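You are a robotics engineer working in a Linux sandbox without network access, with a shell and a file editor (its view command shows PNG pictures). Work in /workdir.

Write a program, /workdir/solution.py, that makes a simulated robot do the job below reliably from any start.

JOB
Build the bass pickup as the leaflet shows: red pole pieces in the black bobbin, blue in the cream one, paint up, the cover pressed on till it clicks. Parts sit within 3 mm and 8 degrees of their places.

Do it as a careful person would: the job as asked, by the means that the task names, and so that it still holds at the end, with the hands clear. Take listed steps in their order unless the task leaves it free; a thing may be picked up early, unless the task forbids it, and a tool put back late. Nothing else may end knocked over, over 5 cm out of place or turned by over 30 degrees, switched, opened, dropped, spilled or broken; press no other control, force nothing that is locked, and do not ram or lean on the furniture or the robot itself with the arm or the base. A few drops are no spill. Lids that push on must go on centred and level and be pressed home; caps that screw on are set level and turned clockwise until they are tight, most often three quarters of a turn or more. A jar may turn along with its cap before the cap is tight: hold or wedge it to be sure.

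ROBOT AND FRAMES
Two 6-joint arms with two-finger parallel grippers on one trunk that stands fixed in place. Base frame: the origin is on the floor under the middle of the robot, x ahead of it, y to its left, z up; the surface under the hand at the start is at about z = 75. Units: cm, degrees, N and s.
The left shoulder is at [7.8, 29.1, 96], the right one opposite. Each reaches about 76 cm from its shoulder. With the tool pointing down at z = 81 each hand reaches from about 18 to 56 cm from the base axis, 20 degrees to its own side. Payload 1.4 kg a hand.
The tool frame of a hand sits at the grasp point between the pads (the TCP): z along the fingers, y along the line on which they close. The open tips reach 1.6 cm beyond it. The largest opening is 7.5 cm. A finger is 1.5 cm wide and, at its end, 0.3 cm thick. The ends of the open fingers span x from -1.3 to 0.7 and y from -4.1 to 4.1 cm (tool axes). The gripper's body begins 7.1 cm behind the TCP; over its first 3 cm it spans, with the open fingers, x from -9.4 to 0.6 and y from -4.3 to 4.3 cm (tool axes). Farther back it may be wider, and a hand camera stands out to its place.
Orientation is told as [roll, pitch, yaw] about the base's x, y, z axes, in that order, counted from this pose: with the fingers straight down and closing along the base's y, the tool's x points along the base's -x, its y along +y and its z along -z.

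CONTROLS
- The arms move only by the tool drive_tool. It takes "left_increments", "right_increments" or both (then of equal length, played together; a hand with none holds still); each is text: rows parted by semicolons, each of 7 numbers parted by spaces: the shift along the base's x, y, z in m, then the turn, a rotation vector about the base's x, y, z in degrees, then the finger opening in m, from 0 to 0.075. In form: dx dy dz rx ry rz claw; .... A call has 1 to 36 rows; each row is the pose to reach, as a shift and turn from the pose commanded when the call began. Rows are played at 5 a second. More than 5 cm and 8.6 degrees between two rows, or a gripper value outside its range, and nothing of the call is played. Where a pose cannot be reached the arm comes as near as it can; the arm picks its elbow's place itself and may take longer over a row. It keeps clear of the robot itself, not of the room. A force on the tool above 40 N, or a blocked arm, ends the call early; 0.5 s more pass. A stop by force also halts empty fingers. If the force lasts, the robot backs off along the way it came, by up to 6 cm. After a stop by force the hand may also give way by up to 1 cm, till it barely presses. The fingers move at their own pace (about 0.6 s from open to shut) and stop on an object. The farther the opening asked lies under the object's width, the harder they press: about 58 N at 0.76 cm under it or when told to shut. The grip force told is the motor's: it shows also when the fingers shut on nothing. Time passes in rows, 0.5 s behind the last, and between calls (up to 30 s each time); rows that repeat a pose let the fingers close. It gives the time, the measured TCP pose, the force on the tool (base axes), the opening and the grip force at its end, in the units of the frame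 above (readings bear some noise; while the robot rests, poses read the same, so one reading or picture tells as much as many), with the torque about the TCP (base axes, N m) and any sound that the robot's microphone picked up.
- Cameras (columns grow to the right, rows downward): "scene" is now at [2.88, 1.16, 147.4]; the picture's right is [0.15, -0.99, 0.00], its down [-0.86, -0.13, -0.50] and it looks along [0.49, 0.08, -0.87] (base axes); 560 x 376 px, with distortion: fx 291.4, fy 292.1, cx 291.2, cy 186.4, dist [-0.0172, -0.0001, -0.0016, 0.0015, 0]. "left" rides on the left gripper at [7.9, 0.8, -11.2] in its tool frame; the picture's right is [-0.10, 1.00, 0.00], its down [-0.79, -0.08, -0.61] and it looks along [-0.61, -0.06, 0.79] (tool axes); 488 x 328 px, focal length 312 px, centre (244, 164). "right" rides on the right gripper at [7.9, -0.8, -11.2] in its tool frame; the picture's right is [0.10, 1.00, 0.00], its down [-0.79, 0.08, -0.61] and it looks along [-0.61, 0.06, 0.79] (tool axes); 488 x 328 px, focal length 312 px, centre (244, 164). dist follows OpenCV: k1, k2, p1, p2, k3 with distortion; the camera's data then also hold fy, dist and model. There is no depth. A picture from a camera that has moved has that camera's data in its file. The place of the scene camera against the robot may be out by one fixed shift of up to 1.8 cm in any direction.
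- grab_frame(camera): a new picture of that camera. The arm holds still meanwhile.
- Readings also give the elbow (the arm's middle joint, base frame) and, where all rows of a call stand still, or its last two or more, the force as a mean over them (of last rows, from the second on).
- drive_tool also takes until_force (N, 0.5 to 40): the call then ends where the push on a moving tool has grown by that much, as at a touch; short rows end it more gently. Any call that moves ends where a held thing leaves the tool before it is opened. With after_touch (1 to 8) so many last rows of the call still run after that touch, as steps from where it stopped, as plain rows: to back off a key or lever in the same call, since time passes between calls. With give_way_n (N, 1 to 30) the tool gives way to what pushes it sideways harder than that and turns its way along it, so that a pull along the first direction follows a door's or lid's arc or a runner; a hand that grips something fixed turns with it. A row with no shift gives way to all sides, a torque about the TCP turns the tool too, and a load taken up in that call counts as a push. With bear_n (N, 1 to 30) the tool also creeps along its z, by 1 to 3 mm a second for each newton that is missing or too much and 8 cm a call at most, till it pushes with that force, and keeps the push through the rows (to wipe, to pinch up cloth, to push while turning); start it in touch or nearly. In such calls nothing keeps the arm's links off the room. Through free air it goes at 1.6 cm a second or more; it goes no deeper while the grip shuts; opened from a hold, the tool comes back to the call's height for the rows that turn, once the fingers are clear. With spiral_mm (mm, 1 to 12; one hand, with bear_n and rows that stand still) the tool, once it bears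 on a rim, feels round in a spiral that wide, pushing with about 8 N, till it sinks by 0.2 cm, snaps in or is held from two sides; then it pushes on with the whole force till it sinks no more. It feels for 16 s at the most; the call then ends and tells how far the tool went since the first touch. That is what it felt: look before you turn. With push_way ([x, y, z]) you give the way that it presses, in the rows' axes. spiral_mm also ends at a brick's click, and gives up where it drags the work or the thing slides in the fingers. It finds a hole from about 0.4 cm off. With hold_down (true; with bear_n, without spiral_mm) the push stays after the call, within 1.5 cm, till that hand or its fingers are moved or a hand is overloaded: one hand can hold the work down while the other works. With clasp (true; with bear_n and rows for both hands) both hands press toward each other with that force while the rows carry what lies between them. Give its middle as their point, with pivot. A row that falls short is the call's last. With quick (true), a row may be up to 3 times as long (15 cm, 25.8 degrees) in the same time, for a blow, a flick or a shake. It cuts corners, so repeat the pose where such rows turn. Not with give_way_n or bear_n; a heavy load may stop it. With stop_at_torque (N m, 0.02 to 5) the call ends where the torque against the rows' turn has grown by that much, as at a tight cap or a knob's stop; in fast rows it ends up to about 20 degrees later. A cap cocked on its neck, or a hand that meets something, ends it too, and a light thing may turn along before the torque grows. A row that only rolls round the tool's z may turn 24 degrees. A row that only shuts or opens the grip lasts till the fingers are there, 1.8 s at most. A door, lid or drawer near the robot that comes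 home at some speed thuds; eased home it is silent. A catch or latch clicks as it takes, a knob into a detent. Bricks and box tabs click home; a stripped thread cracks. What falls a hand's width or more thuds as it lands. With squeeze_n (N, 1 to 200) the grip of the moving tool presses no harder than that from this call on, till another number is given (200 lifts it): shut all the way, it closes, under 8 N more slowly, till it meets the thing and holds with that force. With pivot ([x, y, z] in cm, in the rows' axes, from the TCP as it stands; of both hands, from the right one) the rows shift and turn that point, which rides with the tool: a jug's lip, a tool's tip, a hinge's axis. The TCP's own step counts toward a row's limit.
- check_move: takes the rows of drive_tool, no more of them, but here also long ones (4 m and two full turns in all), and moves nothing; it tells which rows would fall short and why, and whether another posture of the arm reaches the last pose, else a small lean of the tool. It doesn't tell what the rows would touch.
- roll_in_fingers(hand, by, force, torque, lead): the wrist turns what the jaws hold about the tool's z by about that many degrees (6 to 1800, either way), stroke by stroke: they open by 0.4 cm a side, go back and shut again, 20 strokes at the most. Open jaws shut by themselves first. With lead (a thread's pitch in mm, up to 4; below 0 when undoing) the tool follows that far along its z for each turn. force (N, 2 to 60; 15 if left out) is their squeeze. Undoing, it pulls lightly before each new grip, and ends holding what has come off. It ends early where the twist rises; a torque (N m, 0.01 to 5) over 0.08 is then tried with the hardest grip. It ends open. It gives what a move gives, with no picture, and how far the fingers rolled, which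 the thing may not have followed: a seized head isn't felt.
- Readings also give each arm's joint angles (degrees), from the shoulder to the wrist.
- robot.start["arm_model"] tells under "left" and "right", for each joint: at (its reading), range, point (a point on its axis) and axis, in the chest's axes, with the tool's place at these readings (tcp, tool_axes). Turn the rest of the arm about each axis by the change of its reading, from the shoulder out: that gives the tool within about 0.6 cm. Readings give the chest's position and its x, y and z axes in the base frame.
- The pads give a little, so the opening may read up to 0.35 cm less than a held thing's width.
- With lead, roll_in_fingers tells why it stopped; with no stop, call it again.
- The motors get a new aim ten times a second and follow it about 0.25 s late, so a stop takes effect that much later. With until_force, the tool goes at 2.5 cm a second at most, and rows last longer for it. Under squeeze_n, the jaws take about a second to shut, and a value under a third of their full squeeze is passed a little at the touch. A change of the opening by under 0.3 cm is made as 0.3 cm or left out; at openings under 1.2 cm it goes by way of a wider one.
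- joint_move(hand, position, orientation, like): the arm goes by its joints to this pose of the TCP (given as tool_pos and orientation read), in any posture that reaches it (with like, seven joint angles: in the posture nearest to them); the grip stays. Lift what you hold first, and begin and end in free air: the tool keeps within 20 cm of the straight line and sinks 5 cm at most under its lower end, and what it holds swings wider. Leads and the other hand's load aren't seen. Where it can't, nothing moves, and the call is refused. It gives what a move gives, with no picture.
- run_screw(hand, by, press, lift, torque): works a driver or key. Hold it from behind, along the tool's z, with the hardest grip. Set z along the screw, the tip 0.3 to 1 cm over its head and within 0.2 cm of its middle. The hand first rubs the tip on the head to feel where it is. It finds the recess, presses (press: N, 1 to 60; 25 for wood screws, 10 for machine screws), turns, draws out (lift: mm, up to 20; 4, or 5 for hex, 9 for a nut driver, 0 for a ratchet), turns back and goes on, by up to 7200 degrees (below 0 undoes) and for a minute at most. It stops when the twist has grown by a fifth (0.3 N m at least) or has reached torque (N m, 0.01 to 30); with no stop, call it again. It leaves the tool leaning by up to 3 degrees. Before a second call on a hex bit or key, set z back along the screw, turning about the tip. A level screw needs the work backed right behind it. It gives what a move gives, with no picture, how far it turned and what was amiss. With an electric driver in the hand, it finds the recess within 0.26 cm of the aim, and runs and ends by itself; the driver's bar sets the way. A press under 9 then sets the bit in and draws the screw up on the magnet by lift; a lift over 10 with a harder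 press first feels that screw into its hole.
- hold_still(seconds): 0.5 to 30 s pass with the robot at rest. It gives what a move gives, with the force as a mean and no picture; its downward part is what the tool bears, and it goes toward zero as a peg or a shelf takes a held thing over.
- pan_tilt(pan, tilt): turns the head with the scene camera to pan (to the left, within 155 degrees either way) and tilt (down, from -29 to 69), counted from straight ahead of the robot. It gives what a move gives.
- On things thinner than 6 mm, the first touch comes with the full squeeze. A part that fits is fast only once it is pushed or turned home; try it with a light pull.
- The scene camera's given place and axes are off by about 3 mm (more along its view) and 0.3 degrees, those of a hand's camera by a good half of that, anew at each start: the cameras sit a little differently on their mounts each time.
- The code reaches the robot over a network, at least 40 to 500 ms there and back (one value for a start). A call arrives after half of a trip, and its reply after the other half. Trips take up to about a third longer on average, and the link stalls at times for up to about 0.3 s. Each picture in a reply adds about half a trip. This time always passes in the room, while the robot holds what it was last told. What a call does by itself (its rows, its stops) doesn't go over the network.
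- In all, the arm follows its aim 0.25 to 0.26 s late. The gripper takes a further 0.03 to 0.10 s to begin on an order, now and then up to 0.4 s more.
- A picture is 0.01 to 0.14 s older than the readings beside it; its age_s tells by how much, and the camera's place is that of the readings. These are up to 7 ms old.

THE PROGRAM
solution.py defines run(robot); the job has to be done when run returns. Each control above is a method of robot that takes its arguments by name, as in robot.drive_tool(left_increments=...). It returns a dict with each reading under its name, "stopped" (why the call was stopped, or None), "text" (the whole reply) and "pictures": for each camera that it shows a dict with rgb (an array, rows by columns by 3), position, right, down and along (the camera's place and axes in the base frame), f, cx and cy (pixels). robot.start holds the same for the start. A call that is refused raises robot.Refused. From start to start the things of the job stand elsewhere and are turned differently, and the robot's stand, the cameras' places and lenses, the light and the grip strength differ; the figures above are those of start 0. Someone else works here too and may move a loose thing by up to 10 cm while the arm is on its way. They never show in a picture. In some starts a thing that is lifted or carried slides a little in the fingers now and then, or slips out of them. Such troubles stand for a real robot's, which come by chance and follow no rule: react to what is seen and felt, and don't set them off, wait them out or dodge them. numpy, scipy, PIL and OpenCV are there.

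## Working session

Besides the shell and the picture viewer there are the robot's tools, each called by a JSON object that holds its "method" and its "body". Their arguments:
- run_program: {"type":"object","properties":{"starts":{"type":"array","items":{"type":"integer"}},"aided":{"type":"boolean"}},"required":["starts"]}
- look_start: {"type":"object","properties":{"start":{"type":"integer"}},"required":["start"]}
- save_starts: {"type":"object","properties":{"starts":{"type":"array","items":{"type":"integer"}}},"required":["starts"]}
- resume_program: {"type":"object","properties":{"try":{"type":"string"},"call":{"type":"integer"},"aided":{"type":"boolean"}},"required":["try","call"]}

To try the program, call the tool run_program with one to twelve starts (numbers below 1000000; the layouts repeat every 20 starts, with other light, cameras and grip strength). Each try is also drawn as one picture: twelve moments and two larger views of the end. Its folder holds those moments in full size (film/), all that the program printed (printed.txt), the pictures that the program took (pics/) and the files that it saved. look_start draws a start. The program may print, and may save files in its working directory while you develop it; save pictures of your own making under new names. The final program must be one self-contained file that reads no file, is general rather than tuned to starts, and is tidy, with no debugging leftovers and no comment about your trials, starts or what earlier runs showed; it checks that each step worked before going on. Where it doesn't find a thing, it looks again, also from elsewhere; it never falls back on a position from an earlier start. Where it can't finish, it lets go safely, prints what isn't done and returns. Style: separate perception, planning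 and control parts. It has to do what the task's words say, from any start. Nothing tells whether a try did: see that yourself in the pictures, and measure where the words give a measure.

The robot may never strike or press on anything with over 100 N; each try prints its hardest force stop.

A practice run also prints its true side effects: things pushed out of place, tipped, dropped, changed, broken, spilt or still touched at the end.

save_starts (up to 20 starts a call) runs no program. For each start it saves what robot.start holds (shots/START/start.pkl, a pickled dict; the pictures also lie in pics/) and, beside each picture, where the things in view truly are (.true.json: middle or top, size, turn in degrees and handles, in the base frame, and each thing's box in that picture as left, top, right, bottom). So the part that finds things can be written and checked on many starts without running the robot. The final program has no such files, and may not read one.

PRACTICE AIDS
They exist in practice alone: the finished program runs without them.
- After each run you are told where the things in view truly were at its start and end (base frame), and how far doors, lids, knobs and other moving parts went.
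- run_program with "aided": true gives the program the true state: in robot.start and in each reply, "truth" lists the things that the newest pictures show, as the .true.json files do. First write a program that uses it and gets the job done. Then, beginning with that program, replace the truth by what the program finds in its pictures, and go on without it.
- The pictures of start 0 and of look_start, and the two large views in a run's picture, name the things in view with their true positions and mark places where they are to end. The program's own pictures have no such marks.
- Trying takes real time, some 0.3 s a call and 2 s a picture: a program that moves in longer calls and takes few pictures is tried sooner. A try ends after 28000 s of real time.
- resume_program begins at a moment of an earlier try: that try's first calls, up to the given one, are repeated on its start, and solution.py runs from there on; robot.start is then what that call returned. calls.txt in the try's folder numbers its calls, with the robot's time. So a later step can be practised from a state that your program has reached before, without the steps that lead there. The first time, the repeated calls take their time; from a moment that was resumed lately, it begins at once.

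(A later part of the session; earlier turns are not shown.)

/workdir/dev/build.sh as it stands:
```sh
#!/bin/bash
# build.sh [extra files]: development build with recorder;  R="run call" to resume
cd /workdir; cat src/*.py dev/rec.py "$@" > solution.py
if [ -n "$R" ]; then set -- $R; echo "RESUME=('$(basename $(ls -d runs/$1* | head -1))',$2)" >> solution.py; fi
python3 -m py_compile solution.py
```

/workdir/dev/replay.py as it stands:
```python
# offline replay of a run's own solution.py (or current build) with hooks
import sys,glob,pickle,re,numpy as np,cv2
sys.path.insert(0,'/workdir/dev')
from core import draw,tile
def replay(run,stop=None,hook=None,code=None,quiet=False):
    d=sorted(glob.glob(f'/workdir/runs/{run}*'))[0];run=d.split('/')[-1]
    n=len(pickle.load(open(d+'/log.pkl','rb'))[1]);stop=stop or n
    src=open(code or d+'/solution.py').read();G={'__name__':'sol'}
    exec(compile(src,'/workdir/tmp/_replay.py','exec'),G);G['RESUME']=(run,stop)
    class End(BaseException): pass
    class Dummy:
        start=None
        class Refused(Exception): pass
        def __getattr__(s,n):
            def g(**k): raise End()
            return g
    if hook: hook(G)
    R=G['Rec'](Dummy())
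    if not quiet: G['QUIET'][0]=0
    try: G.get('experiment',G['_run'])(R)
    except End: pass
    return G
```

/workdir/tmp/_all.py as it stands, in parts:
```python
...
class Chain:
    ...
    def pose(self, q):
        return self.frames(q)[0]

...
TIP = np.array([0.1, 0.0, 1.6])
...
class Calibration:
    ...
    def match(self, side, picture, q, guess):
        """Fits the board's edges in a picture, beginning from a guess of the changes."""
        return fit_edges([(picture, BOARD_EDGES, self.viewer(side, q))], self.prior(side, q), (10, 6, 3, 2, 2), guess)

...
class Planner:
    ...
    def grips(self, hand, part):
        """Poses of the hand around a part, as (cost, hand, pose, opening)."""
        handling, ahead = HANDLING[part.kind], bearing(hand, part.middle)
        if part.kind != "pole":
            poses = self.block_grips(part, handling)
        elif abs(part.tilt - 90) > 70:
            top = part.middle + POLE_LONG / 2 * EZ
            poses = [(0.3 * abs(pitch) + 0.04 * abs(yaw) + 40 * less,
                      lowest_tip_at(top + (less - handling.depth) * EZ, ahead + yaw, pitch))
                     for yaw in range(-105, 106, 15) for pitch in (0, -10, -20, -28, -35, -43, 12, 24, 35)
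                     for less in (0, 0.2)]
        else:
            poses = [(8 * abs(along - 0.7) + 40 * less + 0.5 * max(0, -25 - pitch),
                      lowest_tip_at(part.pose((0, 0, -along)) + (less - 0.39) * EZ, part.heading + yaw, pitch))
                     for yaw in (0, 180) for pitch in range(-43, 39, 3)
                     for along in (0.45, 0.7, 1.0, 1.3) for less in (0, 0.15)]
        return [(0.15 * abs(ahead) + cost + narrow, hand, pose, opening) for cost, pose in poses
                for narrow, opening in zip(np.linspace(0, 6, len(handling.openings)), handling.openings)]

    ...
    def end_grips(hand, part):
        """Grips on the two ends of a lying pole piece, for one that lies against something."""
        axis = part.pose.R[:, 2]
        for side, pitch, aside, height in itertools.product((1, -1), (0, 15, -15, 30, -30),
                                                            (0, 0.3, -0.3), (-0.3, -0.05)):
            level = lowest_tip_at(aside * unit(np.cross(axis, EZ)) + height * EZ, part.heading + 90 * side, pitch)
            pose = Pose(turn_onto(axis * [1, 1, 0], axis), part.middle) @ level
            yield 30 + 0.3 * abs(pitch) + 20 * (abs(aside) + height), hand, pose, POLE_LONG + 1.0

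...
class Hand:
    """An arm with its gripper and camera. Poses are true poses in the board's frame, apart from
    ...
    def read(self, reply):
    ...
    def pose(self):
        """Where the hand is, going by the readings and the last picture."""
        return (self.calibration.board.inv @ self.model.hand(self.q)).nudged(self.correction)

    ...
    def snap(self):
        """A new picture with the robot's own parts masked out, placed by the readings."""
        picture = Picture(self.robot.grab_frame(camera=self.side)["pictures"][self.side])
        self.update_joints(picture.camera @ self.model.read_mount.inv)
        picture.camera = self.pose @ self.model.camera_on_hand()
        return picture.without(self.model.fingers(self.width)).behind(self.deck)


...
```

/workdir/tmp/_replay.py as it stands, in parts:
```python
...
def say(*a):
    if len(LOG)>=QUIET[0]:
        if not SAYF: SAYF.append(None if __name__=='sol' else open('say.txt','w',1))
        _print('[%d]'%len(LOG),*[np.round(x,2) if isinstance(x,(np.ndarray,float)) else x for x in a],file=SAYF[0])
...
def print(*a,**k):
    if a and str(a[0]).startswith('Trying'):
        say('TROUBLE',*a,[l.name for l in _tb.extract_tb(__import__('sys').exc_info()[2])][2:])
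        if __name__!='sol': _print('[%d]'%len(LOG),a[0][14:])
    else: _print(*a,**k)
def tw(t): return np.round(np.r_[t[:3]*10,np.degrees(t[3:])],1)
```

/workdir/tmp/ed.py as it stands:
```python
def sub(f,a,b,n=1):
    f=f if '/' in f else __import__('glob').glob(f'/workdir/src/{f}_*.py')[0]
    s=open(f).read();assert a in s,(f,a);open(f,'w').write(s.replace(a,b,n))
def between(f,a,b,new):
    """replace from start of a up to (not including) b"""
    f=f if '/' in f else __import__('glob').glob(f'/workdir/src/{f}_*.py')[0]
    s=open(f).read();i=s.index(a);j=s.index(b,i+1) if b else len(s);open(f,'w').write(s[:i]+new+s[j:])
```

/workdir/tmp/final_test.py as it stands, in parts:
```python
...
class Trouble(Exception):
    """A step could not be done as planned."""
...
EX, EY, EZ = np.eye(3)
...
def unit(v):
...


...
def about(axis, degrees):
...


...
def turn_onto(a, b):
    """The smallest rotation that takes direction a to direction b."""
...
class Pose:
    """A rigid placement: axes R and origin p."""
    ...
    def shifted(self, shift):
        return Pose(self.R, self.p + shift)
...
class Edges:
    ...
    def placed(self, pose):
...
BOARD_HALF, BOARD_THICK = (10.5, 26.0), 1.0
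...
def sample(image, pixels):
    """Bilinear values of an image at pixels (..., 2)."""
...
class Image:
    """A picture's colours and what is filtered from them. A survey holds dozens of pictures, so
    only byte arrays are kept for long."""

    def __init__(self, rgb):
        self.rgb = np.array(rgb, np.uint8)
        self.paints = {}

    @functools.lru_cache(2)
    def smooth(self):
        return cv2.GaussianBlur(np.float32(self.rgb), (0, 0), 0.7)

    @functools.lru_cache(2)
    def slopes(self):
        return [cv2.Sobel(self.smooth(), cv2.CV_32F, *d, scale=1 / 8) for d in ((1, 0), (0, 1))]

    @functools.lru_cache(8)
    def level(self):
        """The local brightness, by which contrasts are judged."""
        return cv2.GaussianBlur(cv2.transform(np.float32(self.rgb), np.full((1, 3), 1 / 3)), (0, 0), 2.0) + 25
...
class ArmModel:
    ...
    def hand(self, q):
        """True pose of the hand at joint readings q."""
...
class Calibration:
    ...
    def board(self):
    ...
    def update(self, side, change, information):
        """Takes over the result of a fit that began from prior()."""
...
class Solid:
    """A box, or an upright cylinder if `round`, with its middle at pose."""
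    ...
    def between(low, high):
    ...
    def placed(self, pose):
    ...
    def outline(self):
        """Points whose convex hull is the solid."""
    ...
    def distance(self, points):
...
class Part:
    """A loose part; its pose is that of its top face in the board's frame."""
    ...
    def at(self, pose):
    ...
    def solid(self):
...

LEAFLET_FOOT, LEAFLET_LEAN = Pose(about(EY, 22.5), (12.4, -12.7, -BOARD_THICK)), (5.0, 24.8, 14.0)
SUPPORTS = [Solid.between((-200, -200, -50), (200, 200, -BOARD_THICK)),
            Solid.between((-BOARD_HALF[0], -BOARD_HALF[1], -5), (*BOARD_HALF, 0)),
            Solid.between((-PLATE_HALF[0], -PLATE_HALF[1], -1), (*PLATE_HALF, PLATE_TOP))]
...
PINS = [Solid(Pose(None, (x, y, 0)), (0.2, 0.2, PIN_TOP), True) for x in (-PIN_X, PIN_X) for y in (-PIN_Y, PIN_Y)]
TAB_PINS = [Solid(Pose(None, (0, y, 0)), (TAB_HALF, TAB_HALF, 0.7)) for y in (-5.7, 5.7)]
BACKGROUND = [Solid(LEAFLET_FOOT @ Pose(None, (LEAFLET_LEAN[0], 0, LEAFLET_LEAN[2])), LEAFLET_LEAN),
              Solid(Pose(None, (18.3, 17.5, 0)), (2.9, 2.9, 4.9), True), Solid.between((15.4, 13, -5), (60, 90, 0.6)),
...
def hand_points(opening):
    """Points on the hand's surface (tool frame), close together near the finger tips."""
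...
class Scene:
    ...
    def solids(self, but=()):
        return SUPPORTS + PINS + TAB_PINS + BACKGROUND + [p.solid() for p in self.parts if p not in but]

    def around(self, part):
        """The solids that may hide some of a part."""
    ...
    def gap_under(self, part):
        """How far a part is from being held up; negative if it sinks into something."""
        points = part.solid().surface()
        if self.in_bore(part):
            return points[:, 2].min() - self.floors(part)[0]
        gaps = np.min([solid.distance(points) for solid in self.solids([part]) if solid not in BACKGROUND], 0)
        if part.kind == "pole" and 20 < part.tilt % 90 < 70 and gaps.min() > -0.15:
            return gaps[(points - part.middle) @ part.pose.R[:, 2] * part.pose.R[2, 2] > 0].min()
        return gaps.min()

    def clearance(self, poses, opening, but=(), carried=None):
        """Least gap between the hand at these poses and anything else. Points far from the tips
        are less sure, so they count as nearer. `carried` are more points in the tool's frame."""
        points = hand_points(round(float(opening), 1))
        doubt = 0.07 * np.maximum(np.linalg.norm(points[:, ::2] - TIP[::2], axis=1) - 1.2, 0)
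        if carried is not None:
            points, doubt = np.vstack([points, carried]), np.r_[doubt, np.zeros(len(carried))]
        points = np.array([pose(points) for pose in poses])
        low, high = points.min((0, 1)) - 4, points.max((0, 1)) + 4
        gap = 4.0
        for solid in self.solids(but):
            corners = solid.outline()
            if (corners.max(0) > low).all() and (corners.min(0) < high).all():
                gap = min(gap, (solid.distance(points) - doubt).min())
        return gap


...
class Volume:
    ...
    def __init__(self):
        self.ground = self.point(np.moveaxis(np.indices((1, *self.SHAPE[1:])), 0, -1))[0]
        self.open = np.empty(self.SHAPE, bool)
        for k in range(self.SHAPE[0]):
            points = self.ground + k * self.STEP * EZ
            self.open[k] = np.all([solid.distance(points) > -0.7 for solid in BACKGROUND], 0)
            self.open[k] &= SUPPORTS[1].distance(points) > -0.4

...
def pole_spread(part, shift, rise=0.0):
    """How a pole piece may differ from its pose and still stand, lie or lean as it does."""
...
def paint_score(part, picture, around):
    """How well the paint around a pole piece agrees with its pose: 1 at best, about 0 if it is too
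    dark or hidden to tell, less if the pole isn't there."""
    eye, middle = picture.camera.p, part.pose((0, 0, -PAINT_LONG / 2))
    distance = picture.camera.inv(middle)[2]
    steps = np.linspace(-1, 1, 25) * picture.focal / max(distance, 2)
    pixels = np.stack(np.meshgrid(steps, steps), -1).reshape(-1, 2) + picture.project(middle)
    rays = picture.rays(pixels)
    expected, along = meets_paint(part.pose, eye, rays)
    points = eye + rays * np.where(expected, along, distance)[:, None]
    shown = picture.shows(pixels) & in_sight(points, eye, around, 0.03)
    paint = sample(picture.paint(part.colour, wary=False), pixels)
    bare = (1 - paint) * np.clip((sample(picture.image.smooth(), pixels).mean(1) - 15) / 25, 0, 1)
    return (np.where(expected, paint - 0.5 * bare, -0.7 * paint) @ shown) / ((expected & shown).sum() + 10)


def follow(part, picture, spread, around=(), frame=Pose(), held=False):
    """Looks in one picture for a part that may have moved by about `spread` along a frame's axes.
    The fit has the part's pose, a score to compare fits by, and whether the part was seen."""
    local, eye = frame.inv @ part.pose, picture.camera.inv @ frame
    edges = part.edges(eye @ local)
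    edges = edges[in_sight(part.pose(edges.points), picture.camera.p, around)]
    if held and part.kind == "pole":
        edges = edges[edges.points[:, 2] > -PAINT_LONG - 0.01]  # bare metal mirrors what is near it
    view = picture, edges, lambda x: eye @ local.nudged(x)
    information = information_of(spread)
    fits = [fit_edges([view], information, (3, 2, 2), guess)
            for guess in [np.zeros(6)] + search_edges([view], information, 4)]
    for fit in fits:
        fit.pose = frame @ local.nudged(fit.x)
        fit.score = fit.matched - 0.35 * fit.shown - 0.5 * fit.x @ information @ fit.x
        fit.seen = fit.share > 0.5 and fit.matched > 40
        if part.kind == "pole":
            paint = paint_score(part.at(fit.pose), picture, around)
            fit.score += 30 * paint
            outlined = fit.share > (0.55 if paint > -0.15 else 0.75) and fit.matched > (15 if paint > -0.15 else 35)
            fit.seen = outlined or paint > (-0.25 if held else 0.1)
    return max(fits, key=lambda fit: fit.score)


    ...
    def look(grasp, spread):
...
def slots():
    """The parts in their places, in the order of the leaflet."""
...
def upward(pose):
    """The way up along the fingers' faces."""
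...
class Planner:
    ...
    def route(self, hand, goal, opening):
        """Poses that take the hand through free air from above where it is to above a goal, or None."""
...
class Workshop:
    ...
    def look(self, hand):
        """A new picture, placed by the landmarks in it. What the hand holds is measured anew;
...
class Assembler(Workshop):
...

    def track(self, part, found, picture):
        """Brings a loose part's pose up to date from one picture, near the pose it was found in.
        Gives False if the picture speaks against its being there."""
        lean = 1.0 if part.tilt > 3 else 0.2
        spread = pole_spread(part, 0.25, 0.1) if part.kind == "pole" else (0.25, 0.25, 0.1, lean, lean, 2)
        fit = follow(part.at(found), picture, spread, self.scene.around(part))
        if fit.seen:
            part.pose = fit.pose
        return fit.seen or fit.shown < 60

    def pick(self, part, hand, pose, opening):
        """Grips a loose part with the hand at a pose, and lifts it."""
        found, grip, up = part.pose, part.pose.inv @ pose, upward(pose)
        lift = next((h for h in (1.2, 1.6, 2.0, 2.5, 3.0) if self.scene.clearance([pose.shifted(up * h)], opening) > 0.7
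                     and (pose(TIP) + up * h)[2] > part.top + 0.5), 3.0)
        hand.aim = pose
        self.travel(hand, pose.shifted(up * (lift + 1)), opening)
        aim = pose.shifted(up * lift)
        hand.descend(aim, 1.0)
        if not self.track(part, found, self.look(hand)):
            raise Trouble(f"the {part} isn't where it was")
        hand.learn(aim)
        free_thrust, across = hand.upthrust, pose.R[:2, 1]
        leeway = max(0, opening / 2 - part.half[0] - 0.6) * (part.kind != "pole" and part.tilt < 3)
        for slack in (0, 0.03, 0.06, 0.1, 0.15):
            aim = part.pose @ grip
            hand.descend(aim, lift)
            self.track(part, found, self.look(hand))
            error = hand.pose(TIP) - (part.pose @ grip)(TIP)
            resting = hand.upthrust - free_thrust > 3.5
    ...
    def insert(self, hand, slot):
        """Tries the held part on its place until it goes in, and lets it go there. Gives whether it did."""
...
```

```bash
cd /workdir && cat tmp/minmem.txt; grep -c SWUNG runs/034*/say.txt | grep -v ":0"; awk -F'[][]' '$2>=140 && $2<=175' runs/034_start161/say.txt | cut -c1-150; python3 tmp/pics.py 034_start161 4 2 160 130 0.7 150-169; grep -n "^15[0-9] \|^16[0-2] " runs/034_start161/calls.txt | tr '\n' ';' | cut -c1-500
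```

```text
runs/034_start175/say.txt:1
[142] trial [-1.4  1.7 10.5  0.5 -0.2 -0.1] lag 2.15
[144] trial [ 0.6 -0.8  1.2  0.2 -0.3  0.2] lag 1.19
[146] PECK [ 0.43 -0.51  6.81] sunk 5.16 lag 1.64 [-0.3 -0.1 -0.2] aim [0. 0.]
[148] lowered 0.4 [ 0.4 -0.3  3.5 -0.3 -0.1 -0.2] 2.26 []
[151] in place red pole [-0.2 -0.2 -0.1 -0.5  0.2  0. ] 26 33 0.72
[151] PLAN red pole [10.02  4.46  1.05] left 15.38 yaw -27 pitch -35 roll 0 2.3
[154] track [ 0.4 -2.4 -0.3 -0.   0.   0. ] 77 79 0.7
[156] LOOK 71 82 [ 1.1  4.4  0.3  0.2 -0.   0.5]
[156] track [-4.2  3.2 -1.9  0.   0.  -0. ] 30 80 -0.7
[156] pick error [3.83 6.45 0.85] lag 4.03 thrust 0.1
[158] track [-0.1  2.3 -0.4  0.   0.  -0. ] 25 61 -0.65
[158] pick error [-3.6  -2.99 -2.2 ] lag 2.56 thrust -0.1
[160] track [-5.4  5.2 -1.9  0.   0.  -0. ] 38 79 -0.72
[160] pick error [-0.72 -0.09  0.22] lag 2.96 thrust 0.0
[162] TROUBLE Trying again: the fingers don't close on the red pole alone. ['fetch', 'pick']
[169] inspected red pole [12.58  4.58 -0.53] [ 2.52  0.35 -1.55] 90 [-0.  1.  0.] 0.86
[169] TROUBLE Trying again: the red pole can't be gripped. ['fetch']
8
150:150 286.5 s drive_tool;151:151 286.6 s grab_frame;152:152 291.0 s drive_tool;153:153 293.9 s drive_tool;154:154 294.0 s grab_frame;155:155 297.1 s drive_tool;156:156 297.2 s grab_frame;157:157 300.4 s drive_tool;158:158 300.6 s grab_frame;159:159 303.8 s drive_tool;160:160 303.9 s grab_frame;161:161 306.6 s drive_tool;162:162 308.2 s drive_tool;cat: tmp/minmem.txt: No such file or directory
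```

View /workdir/tmp/a.png

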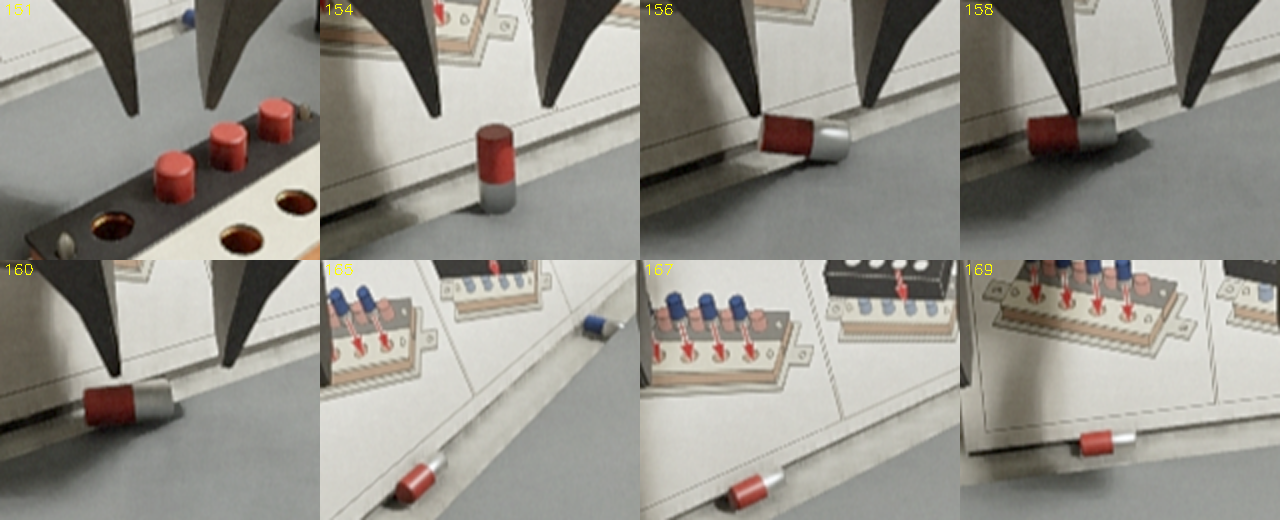

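```bash
cd /workdir && cat > dev/x9.py <<'EOF'
_play=Hand.play
def _split(self,commands,openings=None,**o):
    if len(LOG)!=154: return _play(self,commands,openings,**o)
    print('tip now',self.pose(TIP),'trim',tw(self.trim),'aim tip',self.aim(TIP))
    for k in range(0,len(commands),1):
        _play(self,commands[k:k+1]);self.snap()
        print(len(LOG),'tip',self.pose(TIP),'cmd',self.command.p,'meas',self.measured.p)
    raise SystemExit
Hand.play=_split
EOF
R="034_start161 154" dev/build.sh dev/x9.py
```

```text
(no output)
```

{"method": "resume_program", "body": {"try": "034_start161", "call": 154}}

```text
start 161: the program ran to its end; ended at 336 s after 22 calls; force stops 0; side effects: none; picture: runs/035_start161/film.png
truly, at the start (base frame, cm): wound bobbin middle [44.4, 26.4, 76.3], turned -98.0 degrees; pole piece middle [51.2, 26.3, 76.1], turned -39.0 degrees; pole piece middle [53.8, 21.5, 77.0], turned 98.0 degrees; pole piece middle [40.3, 17.2, 77.0], turned 171.0 degrees; pole piece middle [59.1, 2.5, 77.0], turned 28.0 degrees; wound bobbin middle [50.0, 14.5, 76.6], turned -90.0 degrees; pole piece middle [38.8, -9.5, 77.0], turned -16.0 degrees; pole piece middle [37.6, -3.8, 75.5], turned 87.0 degrees; pole piece middle [43.5, -31.9, 76.1], turned 131.0 degrees; pole piece middle [60.8, -11.5, 75.5], turned 88.0 degrees; pickup cover middle [53.2, -18.5, 77.0], turned -90.0 degrees; pickup baseplate middle [49.2, -2.0, 76.9], turned -90.0 degrees; pickup work board middle [49.2, -2.0, 75.9], turned -90.0 degrees; pickup leaflet middle [70.0, -11.0, 88.1], turned -90.0 degrees
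truly, at the end (base frame, cm): wound bobbin middle [50.4, -1.9, 76.8], turned 90.0 degrees; pole piece middle [50.3, -4.8, 77.3], turned -71.0 degrees; pole piece middle [50.4, -2.9, 77.3], turned 70.0 degrees; pole piece middle [50.3, -1.0, 77.3], turned 157.0 degrees; pole piece middle [59.1, 2.5, 77.0], turned 28.0 degrees; wound bobbin middle [48.1, -2.0, 76.8], turned -90.0 degrees; pole piece middle [38.8, -9.5, 77.0], turned -16.0 degrees; pole piece middle [37.6, -3.8, 75.5], turned 87.0 degrees; pole piece middle [43.5, -31.9, 76.1], turned 131.0 degrees; pole piece middle [60.8, -11.5, 75.5], turned 88.0 degrees; pickup cover middle [53.2, -18.5, 77.0], turned -90.0 degrees; pickup baseplate middle [49.2, -2.0, 76.9], turned -90.0 degrees; pickup work board middle [49.2, -2.0, 75.9], turned -90.0 degrees; paper roll middle [67.5, 15.5, 77.8], turned 180.0 degrees; pickup leaflet middle [70.0, -11.0, 88.1], turned -90.0 degrees; staple strip middle [68.0, 24.0, 75.5], turned -90.0 degrees
truly, parts that move: adding machine seven key slides from 0 (shut) to 3 (open) mm: -0 at the start, -0 to -0 on the way, -0 at the end
tip now [10.05  4.31  3.03] trim [-0.2  1.6 -4.4  0.   0.3 -0.3] aim tip [10.06  4.23  1.56]
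156 tip [9.97 4.36 2.78] cmd [58.85  2.84 79.64] meas [58.67  3.02 79.68]
158 tip [9.97 4.36 2.77] cmd [58.85  2.84 79.64] meas [58.67  3.02 79.68]
160 tip [9.45 3.36 2.56] cmd [58.41  1.97 79.35] meas [58.15  2.01 79.54]
162 tip [9.47 3.37 2.55] cmd [58.41  1.97 79.35] meas [58.18  2.05 79.48]
164 tip [10.28  4.09  2.65] cmd [58.83  2.79 79.35] meas [58.96  2.76 79.57]
166 tip [10.27  4.08  2.63] cmd [58.83  2.79 79.35] meas [58.96  2.75 79.57]
168 tip [10.18  4.1   2.12] cmd [58.83  2.79 78.85] meas [58.89  2.78 79.08]
170 tip [9.98 4.19 1.86] cmd [58.84  2.79 78.55] meas [58.68  2.87 78.78]
172 tip [10.01  4.19  1.68] cmd [58.84  2.79 78.35] meas [58.71  2.86 78.64]
174 tip [10.04  4.17  1.51] cmd [58.84  2.79 78.15] meas [58.73  2.83 78.47]
176 tip [10.04  4.17  1.5 ] cmd [58.84  2.79 78.15] meas [58.75  2.83 78.46]
```

```bash
cd /workdir && cat > tmp/tr.py <<'EOF'
import glob,re
n=0
for f in sorted(glob.glob('/workdir/runs/0[23]*/say.txt')):
    if f.split('/')[-2]<'028': continue
    L=open(f).read().split('\n');kind=None
    for i,l in enumerate(L):
        if '] PLAN' in l: kind=l.split()[3];plan=l
        m=re.match(r'\[(\d+)\] track \[(.*)\] (\d+) (\d+) (\S+)',l)
        if m and 'pick error' in L[i+1]:
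            n+=1;a,s,p=int(m[3]),int(m[4]),float(m[5]);sh=a/max(s,1)
            seen=(sh>(.55 if p>-.15 else .75) and a>(15 if p>-.15 else 35) or p>.1) if kind=='pole' else sh>.5 and a>40
            if not seen:
                nxt=next((x for x in L[i+2:] if re.search('PECK|TROUBLE|set down',x)),'')
                print(f.split('/')[-2],m[1],kind,a,s,p,plan[plan.index('['):][:0],'->',nxt[:75])
print(n)
EOF
python3 tmp/tr.py; grep -h -B12 "TROUBLE" runs/034_start174/say.txt | cut -c1-130; grep -h -B7 "TROUBLE" runs/034_start195/say.txt | cut -c1-130;  grep -h -B2 -A1 "TROUBLE" runs/033_start135/say.txt runs/034_start178/say.txt runs/034_start175/say.txt | cut -c1-130
```

```text
028_start16 206 pole 30 78 0.02  -> [219] PECK [0.64 0.9  5.79] sunk 6.18 lag 1.22 [-0.  -0.3  0.2] aim [0. 0.]
028_start16 208 pole 36 80 -0.08  -> [219] PECK [0.64 0.9  5.79] sunk 6.18 lag 1.22 [-0.  -0.3  0.2] aim [0. 0.]
028_start36 338 pole 42 78 -0.02  -> [357] PECK [ 0.12 -0.23  5.28] sunk 6.71 lag 0.72 [ 0.1 -0.1  0. ] aim [0. 
029_start23 209 pole 48 66 -0.26  -> [214] set down [ 7.27 11.01  0.47] 90 pitch -118.08
029_start56 182 pole 39 80 0.05  -> [195] PECK [0.66 0.54 6.96] sunk 5.02 lag 1.24 [ 0.  -0.2  0.1] aim [0. 0.]
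030_start22 702 pole 36 78 -0.69  -> [710] TROUBLE Trying again: the left hand doesn't get to the red pole. ['fe
030_start22 704 pole 41 79 -0.69  -> [710] TROUBLE Trying again: the left hand doesn't get to the red pole. ['fe
030_start22 706 pole 38 76 -0.51  -> [710] TROUBLE Trying again: the left hand doesn't get to the red pole. ['fe
030_start22 708 pole 41 78 -0.59  -> [710] TROUBLE Trying again: the left hand doesn't get to the red pole. ['fe
030_start22 818 pole 31 80 0.02  -> [823] set down [ 4.18 18.97  0.47] 90 pitch -115.14
032_start113 58 bobbin 111 228 0.0  -> [69] PECK [-1.44  1.42 14.57] sunk 1.39 lag 3.17 [-0.1  0.  -0.5] aim [0. 0
033_start135 392 pole 42 62 -0.16  -> [403] set down [-7.41  0.95  0.46] 99 pitch -144.72
033_start135 394 pole 45 62 -0.19  -> [403] set down [-7.41  0.95  0.46] 99 pitch -144.72
034_start161 156 pole 30 80 -0.7  -> [162] TROUBLE Trying again: the fingers don't close on the red pole alone. 
034_start161 158 pole 25 61 -0.65  -> [162] TROUBLE Trying again: the fingers don't close on the red pole alone. 
034_start161 160 pole 38 79 -0.72  -> [162] TROUBLE Trying again: the fingers don't close on the red pole alone. 
881
[308] PLAN blue pole [-2.01 -9.96  0.45] right 73.2 yaw 139 pitch 38 roll 0 2.3
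[311] track [ 0.7  0.4 -0.2 -0.  -0.  -0.3] 36 79 0.75
[313] track [ 0.1  0.  -0.1 -0.  -0.   2.7] 37 78 0.78
[313] pick error [ 0.43 -0.33  4.4 ] lag 5.5 thrust 6.1
[315] track [ 0.8  0.1 -0.2 -0.  -0.   0.4] 40 79 0.74
[315] pick error [-0.25  0.96  4.71] lag 5.34 thrust 5.8
[317] track [ 1.   0.2 -0.4 -0.  -0.  -0.9] 42 79 0.75
[317] pick error [0.63 0.17 4.36] lag 4.79 thrust 5.2
[319] track [ 0.1 -0.4 -0.2 -0.  -0.   5.8] 42 79 0.76
[319] pick error [0.22 0.21 4.38] lag 4.64 thrust 4.9
[321] track [ 1.2  0.2 -0.2 -0.  -0.  -1.3] 39 79 0.7
[321] pick error [-0.87  0.47  4.68] lag 5.08 thrust 7.1
[321] TROUBLE Trying again: the right hand doesn't get to the blue pole. ['fetch', 'pick']
[248] lowered 0.3 [ 0.  -0.1  3.1  0.  -0.1 -0. ] 2.94 []
[251] in place blue pole [ 0.   0.   1.2 -0.  -0.  -0. ] 29 33 0.64
[257] inspected blue pole [11.61 -2.31 -0.53] [-0.04 -0.21  0.  ] 90 [ 1.   -0.04 -0.  ] 0.76
[257] PLAN blue pole [11.61 -2.31 -0.53] right 75.96 yaw -3 pitch -34 roll 0 2.3
[260] track [ 0.1  0.6  0.3 -0.   0.   4.8] 49 63 -0.12
[262] track [ 0.2  0.9  0.4 -0.  -0.  -0.6] 47 58 -0.23
[262] pick error [ 0.28 -0.14  0.23] lag 1.74 thrust 0.3
[267] TROUBLE Trying again: the blue pole isn't in the fingers as it should be. ['fetch', 'fit', 'set_down', 'look', 'measure_gras
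[311] PLAN blue pole [11.62 -2.38 -0.53] right 83.7 yaw -3 pitch -34 roll 0 1.7
[314] track [ 0.1  1.4  0.3 -0.   0.   5.7] 47 65 -0.17
[314] TROUBLE Trying again: the blue pole isn't where it was. ['fetch', 'pick']
[321] inspected blue pole [11.68 -2.18 -0.53] [ 0.06  0.2  -0.  ] 90 [ 1. -0.  0.] 0.73
[321] PLAN blue pole [11.68 -2.18 -0.53] right 89.45 yaw 0 pitch -34 roll 0 2.3
[324] track [ 0.5 -1.7 -0.2  0.   0.   2. ] 46 65 -0.24
[324] TROUBLE Trying again: the blue pole isn't where it was. ['fetch', 'pick']
[363] found black cover [  1.84 -27.87   0.8 ] 9 0.81
--
[375] PLAN blue pole [11.63 -2.34 -0.53] right 103.64 yaw 0 pitch -34 roll 0 2.3
[378] track [ 0.6 -0.1  0.   0.   0.   2.3] 48 64 -0.25
[378] TROUBLE Trying again: the blue pole isn't where it was. ['fetch', 'pick']
[385] inspected blue pole [11.68 -2.17 -0.53] [ 0.05  0.17 -0.  ] 90 [1.   0.01 0.  ] 0.72
--
[74] LOOK 27 28 [ 3.8  1.6  1.  -0.  -1.   0.4]
[74] track [-1.4 -2.7 -0.1 -0.1  0.1 -1.1] 20 200 0
[74] TROUBLE Trying again: the cream bobbin isn't where it was. ['fetch', 'pick']
[81] inspected cream bobbin [ 6.47 32.52 -0.38] [ 6.14  6.38 -1.28] 1 [-0.01 -0.    1.  ] 0.83
--
[466] PLAN black cover [  1.84 -27.83   0.83] right 8.53 yaw 31 pitch -25 roll 7 7.2
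[469] track [ 2.2  0.1  1.9  0.9 -1.9 -3.4] 51 253 0
[469] TROUBLE Trying again: the black cover isn't where it was. ['fetch', 'pick']
[472] LOOK 14 16 [ 0.9  2.5  1.6  0.1 -0.5  0.4]
```

```bash
cd /workdir && python3 tmp/pics.py 033_start135 5 3 80 80 0.7 314 324 378 392 394 >/dev/null && cp tmp/a.png tmp/c1.png && python3 tmp/pics.py 034_start195 5 3 80 80 0.7 260-270 >/dev/null && cp tmp/a.png tmp/c2.png && python3 tmp/pics.py 033_start155 5 3 80 80 0.7 545-556 >/dev/null && python3 - <<'EOF'
import cv2,numpy as np
ims=[cv2.imread('/workdir/tmp/'+n+'.png')[:240] for n in ('c1','c2','a')]
cv2.imwrite('/workdir/tmp/a.png',np.vstack(ims))
EOF
awk -F'[][]' '$2>=262 && $2<=300' runs/034_start195/say.txt | cut -c1-150 | head -8; awk -F'[][]' '$2>=545 && $2<=560' runs/033_start155/say.txt | cut -c1-150;
```

```text
[262] track [ 0.2  0.9  0.4 -0.  -0.  -0.6] 47 58 -0.23
[262] pick error [ 0.28 -0.14  0.23] lag 1.74 thrust 0.3
[267] TROUBLE Trying again: the blue pole isn't in the fingers as it should be. ['fetch', 'fit', 'set_down', 'look', 'measure_grasp']
[268] set down [-7.4   0.97  0.47] 90 pitch -123.99
[273] down 0.03 90 0.34
[282] inspected blue pole [-7.05 -0.03  0.47] [-0.04 -0.04 -0.04] 90 [-0.38  0.93 -0.  ] 0.86
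[288] inspected blue pole [-11.73 -17.89  -0.53] [-0.02  0.02  0.  ] 90 [-1.   -0.01 -0.  ] 0.86
[288] PLAN blue pole [-11.73 -17.89  -0.53] right 81.04 yaw 0 pitch -43 roll 0 2.3
[545] track [0.8 2.4 0.1 0.  0.  5.2] 54 64 0.03
[547] track [ 0.2  2.8  0.5  0.  -0.  -0.4] 47 58 -0.25
[547] pick error [ 0.74 -2.05 -1.64] lag 2.61 thrust -1.5
[549] track [-0.3  3.2  0.7 -0.  -0.   1.9] 53 60 -0.24
[549] pick error [ 1.16  1.08 -0.88] lag 2.2 thrust 0.1
[551] grasp  [-0.8  0.  -0.1 -0.   0.  -0. ] 14 19 -0.22 0 5 [ 2.7  0.1  2.2 -0.1 19.2 -0.3] 0.82
[553] TROUBLE Trying again: the blue pole isn't in the fingers as it should be. ['fetch', 'pick', 'look', 'measure_grasp']
```

View /workdir/tmp/a.png

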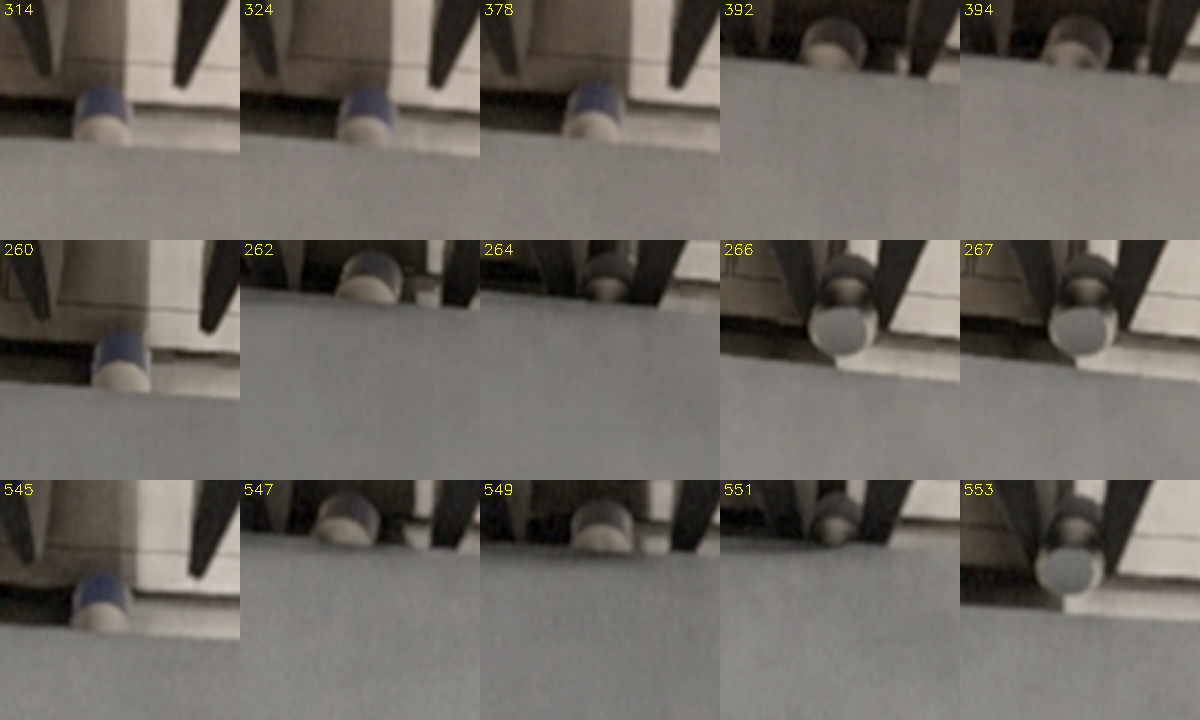

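```bash
cd /workdir && grep -n "BACKGROUND\|\.solids(" src/*.py | cut -c1-140 && cat > tmp/t9d.py <<'EOF'
import sys; sys.path.insert(0,'/workdir/tmp')
from ed import *
between('e','LEAFLET_FOOT, LEAFLET_LEAN =','SUPPORTS = [','')
between('e','BACKGROUND = [','\n\n\n@functools','''# Room kept free for the leaning leaflet, and for the other things on the desk behind the board.
LEAFLET = Solid.between((0, -24.8, 0), (10, 24.8, 28)).placed(Pose(about(EY, 22.5), (12.4, -12.7, -BOARD_THICK)))
BACKGROUND = [Solid(Pose(None, (18.3, 17.5, 0)), (2.9, 2.9, 4.9), True), Solid.between((15.4, 13, -5), (60, 90, 0.6)),
              Solid.between((21.5, 13, -5), (60, 90, 5.5)), Solid.between((25, -90, -5), (60, 90, 22))]''')
sub('e','''        return SUPPORTS + PINS + TAB_PINS + BACKGROUND + [p.solid() for p in self.parts if p not in but]
''','''        return SUPPORTS + PINS + TAB_PINS + [p.solid() for p in self.parts if p not in but]

    def obstacles(self, but=()):
        """All that a hand must keep off. A part that lies in the leaflet's room shows that it stands farther back."""
        back = max([0] + [-LEAFLET.distance(part.solid().outline()).min() for part in but])
        return self.solids(but) + BACKGROUND + [LEAFLET.placed(Pose(None, back * LEAFLET.pose.R[:, 0]))]
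''')
sub('e','''for solid in self.solids([part]) if solid not in BACKGROUND], 0)''','''for solid in self.solids([part])], 0)''')
sub('e','''        for solid in self.solids(but):
            corners''','''        for solid in self.obstacles(but):
            corners''')
sub('f','''            self.open[k] = np.all([solid.distance(points) > -0.7 for solid in BACKGROUND], 0)
''','''            depth = np.where(points[..., 2] < 0, 1.7, 0.7)
            self.open[k] = np.all([solid.distance(points) > -depth for solid in BACKGROUND + [LEAFLET]], 0)
''')
sub('f','''    bare = (1 - paint) * np.clip((sample(picture.image.smooth(), pixels).mean(1) - 15) / 25, 0, 1)
''','''    lit = np.clip((sample(picture.image.smooth(), pixels).mean(1) - 15) / 25, 0, 1)
    faced = min(1, 2.2 * (1 - unit(middle - eye) @ part.pose.R[:, 2]))  # seen from the bare end, paint looks grey
    bare = (1 - paint) * lit * faced
''')
sub('f','''    The fit has the part's pose, a score to compare fits by, and whether the part was seen."""''',
'''    The fit has the part's pose, a score to compare fits by, whether the part was seen, and whether
    it is plainly gone."""''')
sub('f','''        fit.seen = fit.share > 0.5 and fit.matched > 40
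''','''        fit.seen, fit.gone = fit.share > 0.5 and fit.matched > 40, fit.share < 0.3 and fit.shown > 100
''')
sub('f','''            fit.seen = outlined or paint > (-0.25 if held else 0.1)
''','''            fit.seen = outlined or paint > (-0.25 if held else 0.1)
            fit.gone = not outlined and paint < -0.4
''')
between('j','    def track(self','        hand.aim = pose\n','''    def track(self, part, found, picture, strict):
        """Brings a loose part's pose up to date from one picture, near the pose it was found in. If strict,
        the part has to show there unless it is hidden; else it only mustn't be plainly gone."""
        lean = 1.0 if part.tilt > 3 else 0.2
        spread = pole_spread(part, 0.25, 0.1) if part.kind == "pole" else (0.25, 0.25, 0.1, lean, lean, 2)
        fit = follow(part.at(found), picture, spread, self.scene.around(part))
        say('track', tw(fit.x), fit.matched, fit.shown, round(getattr(fit, 'paint', 0), 2))
        if fit.seen:
            part.pose = fit.pose
        elif fit.gone or strict and fit.shown >= 60:
            raise Trouble(f"the {part} isn't where it was")

    def pick(self, part, hand, pose, opening):
        """Grips a loose part with the hand at a pose, and lifts it."""
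        found, grip, up = part.pose, part.pose.inv @ pose, upward(pose)
        lowest = pose(hand_points(opening))[:, 2].min()
        lift = next((h for h in (1.2, 1.6, 2.0, 2.5) if lowest + h * up[2] > part.top + 0.65
                     and self.scene.clearance([pose.shifted(up * h)], opening) > 0.7), 3.0)
''')
sub('j','''        if not self.track(part, found, self.look(hand)):
            raise Trouble(f"the {part} isn't where it was")
''','''        self.track(part, found, self.look(hand), strict=True)
''')
sub('j','''            self.track(part, found, self.look(hand))
''','''            self.track(part, found, self.look(hand), strict=False)
''')
EOF
python3 tmp/t9d.py && python3 dev/final.py tmp/final_test.py && dev/build.sh && cat > tmp/gp.py <<'EOF'
import sys,time; sys.path.insert(0,'/workdir/dev')
import replay,numpy as np
J=[]
def hook(G):
    old=G['Job'].__init__
    def init(s,r): old(s,r);J.append(s)
    G['Job'].__init__=init
G=replay.replay(sys.argv[1],43,hook,code='solution.py',quiet=True);job=J[0];globals().update({k:v for k,v in G.items() if k[0]!='_'})
job.scene.parts[:]=[];slot=job.slots[2]
for y in (-20,-5,4.6,11):
  for x,hd in ((10.98,90),(11.5,90),(11.9,90),(12.58,90),(12.58,-90),(13.4,90),(12.2,50),(11.6,0),(11.6,180),(12.6,180)):
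    ax=about(EZ,hd)@EX;p=Part('pole','red',Pose(turn_onto(EZ,ax),np.array([x,y,-.53])+ax*1.05));job.scene.parts[:]=[p]
    t=time.time();plan=job.planner.grip(p,slot)
    if plan:
        _,h,pose,op=plan;up=upward(pose);lowest=pose(hand_points(op))[:,2].min()
        lift=next((k for k in (1.2,1.6,2,2.5) if lowest+k*up[2]>p.top+.65 and job.scene.clearance([pose.shifted(up*k)],op)>.7),3.)
        r=job.planner.route(h,pose.shifted(up*(lift+1)),op)
    print(y,x,hd,plan and (round(plan[0]),h.side[0],op,round(np.degrees(np.arcsin(pose.R[2,0]))),lift,bool(r)),end=' | ')
  print()
EOF
python3 tmp/gp.py 034_start161 | grep -v "^\["
```

```text
src/e_scene.py:128:BACKGROUND = [Solid(LEAFLET_FOOT @ Pose(None, (LEAFLET_LEAN[0], 0, LEAFLET_LEAN[2])), LEAFLET_LEAN),
src/e_scene.py:157:        return SUPPORTS + PINS + TAB_PINS + BACKGROUND + [p.solid() for p in self.parts if p not in but]
src/e_scene.py:211:        gaps = np.min([solid.distance(points) for solid in self.solids([part]) if solid not in BACKGROUND], 0)
src/e_scene.py:226:        for solid in self.solids(but):
src/f_finding.py:16:            self.open[k] = np.all([solid.distance(points) > -0.7 for solid in BACKGROUND], 0)
src/g_planning.py:280:        others = [solid for solid in self.scene.solids([part]) if solid not in SUPPORTS[:2]]
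src/g_planning.py:315:        others = [solid for solid in self.scene.solids([hand.load]) if solid not in SUPPORTS[:2]]
unused ['run']
attrs never read set()
leftovers ['extra'] 2472 lines
-20 10.98 90 None | -20 11.5 90 (86, 'r', 3.1, -30, 1.2, True) | -20 11.9 90 (82, 'r', 3.1, -30, 1.6, True) | -20 12.58 90 (86, 'r', 3.1, -30, 2.5, True) | -20 12.58 -90 (86, 'r', 3.1, -30, 2.5, True) | -20 13.4 90 (92, 'r', 3.1, -30, 3.0, True) | -20 12.2 50 None | -20 11.6 0 (58, 'r', 2.3, -28, 2, True) | -20 11.6 180 (90, 'r', 2.3, -40, 1.6, True) | -20 12.6 180 (85, 'r', 2.3, -40, 2.5, True) | 
-5 10.98 90 None | -5 11.5 90 (91, 'r', 3.1, -30, 1.2, True) | -5 11.9 90 (88, 'r', 3.1, -30, 1.6, True) | -5 12.58 90 (95, 'r', 3.1, -30, 2.5, True) | -5 12.58 -90 (95, 'r', 3.1, -30, 2.5, True) | -5 13.4 90 None | -5 12.2 50 None | -5 11.6 0 (64, 'r', 2.3, -34, 2, True) | -5 11.6 180 (92, 'r', 2.3, -40, 1.6, True) | -5 12.6 180 (87, 'r', 2.3, -40, 2.5, True) | 
4.6 10.98 90 None | 4.6 11.5 90 None | 4.6 11.9 90 None | 4.6 12.58 90 None | 4.6 12.58 -90 None | 4.6 13.4 90 None | 4.6 12.2 50 None | 4.6 11.6 0 (71, 'l', 2.3, -40, 1.6, True) | 4.6 11.6 180 (95, 'l', 2.3, -40, 1.6, True) | 4.6 12.6 180 (91, 'l', 2.3, -40, 2.5, True) | 
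11 10.98 90 None | 11 11.5 90 (91, 'l', 3.1, -30, 1.2, True) | 11 11.9 90 (88, 'l', 3.1, -30, 1.6, True) | 11 12.58 90 (96, 'l', 3.1, -30, 2.5, True) | 11 12.58 -90 (96, 'l', 3.1, -30, 2.5, True) | 11 13.4 90 None | 11 12.2 50 None | 11 11.6 0 (64, 'l', 2.3, -34, 2, True) | 11 11.6 180 (92, 'l', 2.3, -40, 1.6, True) | 11 12.6 180 (87, 'l', 2.3, -40, 2.5, True) | 
```

```bash
cd /workdir && python3 - <<'EOF'
import sys; sys.path.insert(0,'/workdir/tmp')
from ed import *
sub('g','''itertools.product((1, -1), (0, 15, -15, 30, -30),
                                                            (0, 0.3, -0.3), (-0.3, -0.05)):''','''itertools.product((1, -1), (0, 15, -15, 30, -30, 38, -38, -45),
                                                            (0, 0.3, -0.3, 0.55, -0.55), (-0.3, -0.05)):''')
EOF
dev/build.sh; python3 tmp/gp.py 034_start161 | grep -v "^\[" | sed 's/, True//g; s/, / /g'
```

```text
-20 10.98 90 (95 'r' 3.1 -30 1.6) | -20 11.5 90 (86 'r' 3.1 -30 1.2) | -20 11.9 90 (82 'r' 3.1 -30 1.6) | -20 12.58 90 (86 'r' 3.1 -30 2.5) | -20 12.58 -90 (86 'r' 3.1 -30 2.5) | -20 13.4 90 (89 'r' 3.1 -38 3.0) | -20 12.2 50 None | -20 11.6 0 (58 'r' 2.3 -28 2) | -20 11.6 180 (90 'r' 2.3 -40 1.6) | -20 12.6 180 (85 'r' 2.3 -40 2.5) | 
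-5 10.98 90 (99 'r' 3.1 -30 1.6) | -5 11.5 90 (89 'r' 3.1 -38 1.6) | -5 11.9 90 (82 'r' 3.1 -38 1.6) | -5 12.58 90 (86 'r' 3.1 -38 3.0) | -5 12.58 -90 (86 'r' 3.1 -38 3.0) | -5 13.4 90 (89 'r' 3.1 -38 3.0) | -5 12.2 50 None | -5 11.6 0 (64 'r' 2.3 -34 2) | -5 11.6 180 (92 'r' 2.3 -40 1.6) | -5 12.6 180 (87 'r' 2.3 -40 2.5) | 
4.6 10.98 90 (104 'l' 3.1 -38 1.2) | 4.6 11.5 90 (93 'l' 3.1 -38 1.6) | 4.6 11.9 90 (88 'l' 3.1 -38 1.6) | 4.6 12.58 90 (93 'l' 3.1 -38 2) | 4.6 12.58 -90 (93 'l' 3.1 -38 2) | 4.6 13.4 90 (108 'l' 3.1 -38 3.0) | 4.6 12.2 50 None | 4.6 11.6 0 (71 'l' 2.3 -40 1.6) | 4.6 11.6 180 (95 'l' 2.3 -40 1.6) | 4.6 12.6 180 (91 'l' 2.3 -40 2.5) | 
11 10.98 90 (99 'l' 3.1 -30 1.6) | 11 11.5 90 (89 'l' 3.1 -38 1.6) | 11 11.9 90 (82 'l' 3.1 -38 1.6) | 11 12.58 90 (86 'l' 3.1 -38 3.0) | 11 12.58 -90 (86 'l' 3.1 -38 3.0) | 11 13.4 90 (89 'l' 3.1 -38 3.0) | 11 12.2 50 None | 11 11.6 0 (64 'l' 2.3 -34 2) | 11 11.6 180 (92 'l' 2.3 -40 1.6) | 11 12.6 180 (87 'l' 2.3 -40 2.5) | 
```

```bash
cd /workdir && python3 - <<'EOF'
import sys; sys.path.insert(0,'/workdir/tmp')
from ed import *
sub('g','for along in (0.45, 0.7, 1.0, 1.3) for','for along in (0.45, 0.7, 1.0, 1.3, 1.7) for')
EOF
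dev/build.sh; python3 tmp/gp.py 034_start161 | grep -v "^\[" | grep -o "[-0-9.]* 12.2 50 [^|]*"; cat dev/old.py; python3 dev/old.py bak/src_c9c 162 Assembler.pick Assembler.track > tmp/old9.py; head -c 300 tmp/old9.py
```

```text
-20 12.2 50 None 
-5 12.2 50 None 
4.6 12.2 50 None 
11 12.2 50 None 
import sys,re,textwrap
# old.py bakdir upto Class.method...  -> extra file that uses the old methods up to a call
bak,upto=sys.argv[1],int(sys.argv[2]);src=''.join(open(f).read() for f in sorted(__import__('glob').glob(bak+'/*.py')))
out=''
for name in sys.argv[3:]:
    c,m=name.split('.');i=src.index('class '+c);i=src.index(f'    def {m}(',i);j=re.search(r'\n(    def |    @|\n\S)',src[i+5:]).start()+i+5
    out+=textwrap.dedent(src[i:j]).replace(f'def {m}(',f'def _old_{m}(')+f'\n_new_{m}={c}.{m}\n{c}.{m}=lambda *a,**k:(_old_{m} if len(LOG)<{upto} else _new_{m})(*a,**k)\n'
print(out)
def _old_pick(self, part, hand, pose, opening):
    """Grips a loose part with the hand at a pose, and lifts it."""
    found, grip, up = part.pose, part.pose.inv @ pose, upward(pose)
    lift = next((h for h in (1.2, 1.6, 2.0, 2.5, 3.0) if self.scene.clearance([pose.shifted(up * h)], opening) > 0.7
```

```bash
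cd /workdir && python3 - <<'EOF'
import sys; sys.path.insert(0,'/workdir/tmp')
from ed import *
sub('g','for along in (0.45, 0.7, 1.0, 1.3, 1.7) for','for along in (0.45, 0.7, 1.0, 1.3) for')
EOF
R="034_start161 162" dev/build.sh tmp/old9.py; python3 - <<'EOF' 2>&1 | tail -5 | cut -c1-150
import sys; sys.path.insert(0,'/workdir/dev')
import replay
replay.replay('034_start161',162,None,code='solution.py')
EOF
```

```text
[158] track [-0.1  2.3 -0.4  0.   0.  -0. ] 25 61 -0.65
[158] pick error [-3.6  -2.99 -2.2 ] lag 2.56 thrust -0.1
[160] track [-5.4  5.2 -1.9  0.   0.  -0. ] 38 79 -0.72
[160] pick error [-0.72 -0.09  0.22] lag 2.96 thrust 0.0
[162] TROUBLE Trying again: the fingers don't close on the red pole alone. ['fetch', '<lambda>', '_old_pick']
```

{"method": "resume_program", "body": {"try": "034_start161", "call": 162}}

```text
start 161: the program ran to its end; ended at 1205 s after 382 calls; force stops 0; side effects: none; picture: runs/036_start161/film.png
truly, at the start (base frame, cm): wound bobbin middle [44.4, 26.4, 76.3], turned -98.0 degrees; pole piece middle [51.2, 26.3, 76.1], turned -39.0 degrees; pole piece middle [53.8, 21.5, 77.0], turned 98.0 degrees; pole piece middle [40.3, 17.2, 77.0], turned 171.0 degrees; pole piece middle [59.1, 2.5, 77.0], turned 28.0 degrees; wound bobbin middle [50.0, 14.5, 76.6], turned -90.0 degrees; pole piece middle [38.8, -9.5, 77.0], turned -16.0 degrees; pole piece middle [37.6, -3.8, 75.5], turned 87.0 degrees; pole piece middle [43.5, -31.9, 76.1], turned 131.0 degrees; pole piece middle [60.8, -11.5, 75.5], turned 88.0 degrees; pickup cover middle [53.2, -18.5, 77.0], turned -90.0 degrees; pickup baseplate middle [49.2, -2.0, 76.9], turned -90.0 degrees; pickup work board middle [49.2, -2.0, 75.9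], turned -90.0 degrees; pickup leaflet middle [70.0, -11.0, 88.1], turned -90.0 degrees
truly, at the end (base frame, cm): wound bobbin middle [50.4, -2.1, 76.8], turned 90.0 degrees; pole piece middle [50.4, -4.9, 77.3], turned -71.0 degrees; pole piece middle [50.4, -3.0, 77.3], turned 71.0 degrees; pole piece middle [50.4, -1.1, 77.3], turned 157.0 degrees; pole piece middle [50.4, 0.8, 77.3], turned -34.0 degrees; wound bobbin middle [48.1, -2.0, 76.8], turned -90.0 degrees; pickup cover middle [49.2, -2.0, 77.3], turned -90.0 degrees
truly, parts that move: adding machine seven key slides from 0 (shut) to 3 (open) mm: -0 at the start, -0 to -0 on the way, -0 at the end
[162] the fingers don't close on the red pole alone.
[339] the blue pole isn't where it was.
The pickup is built.
```

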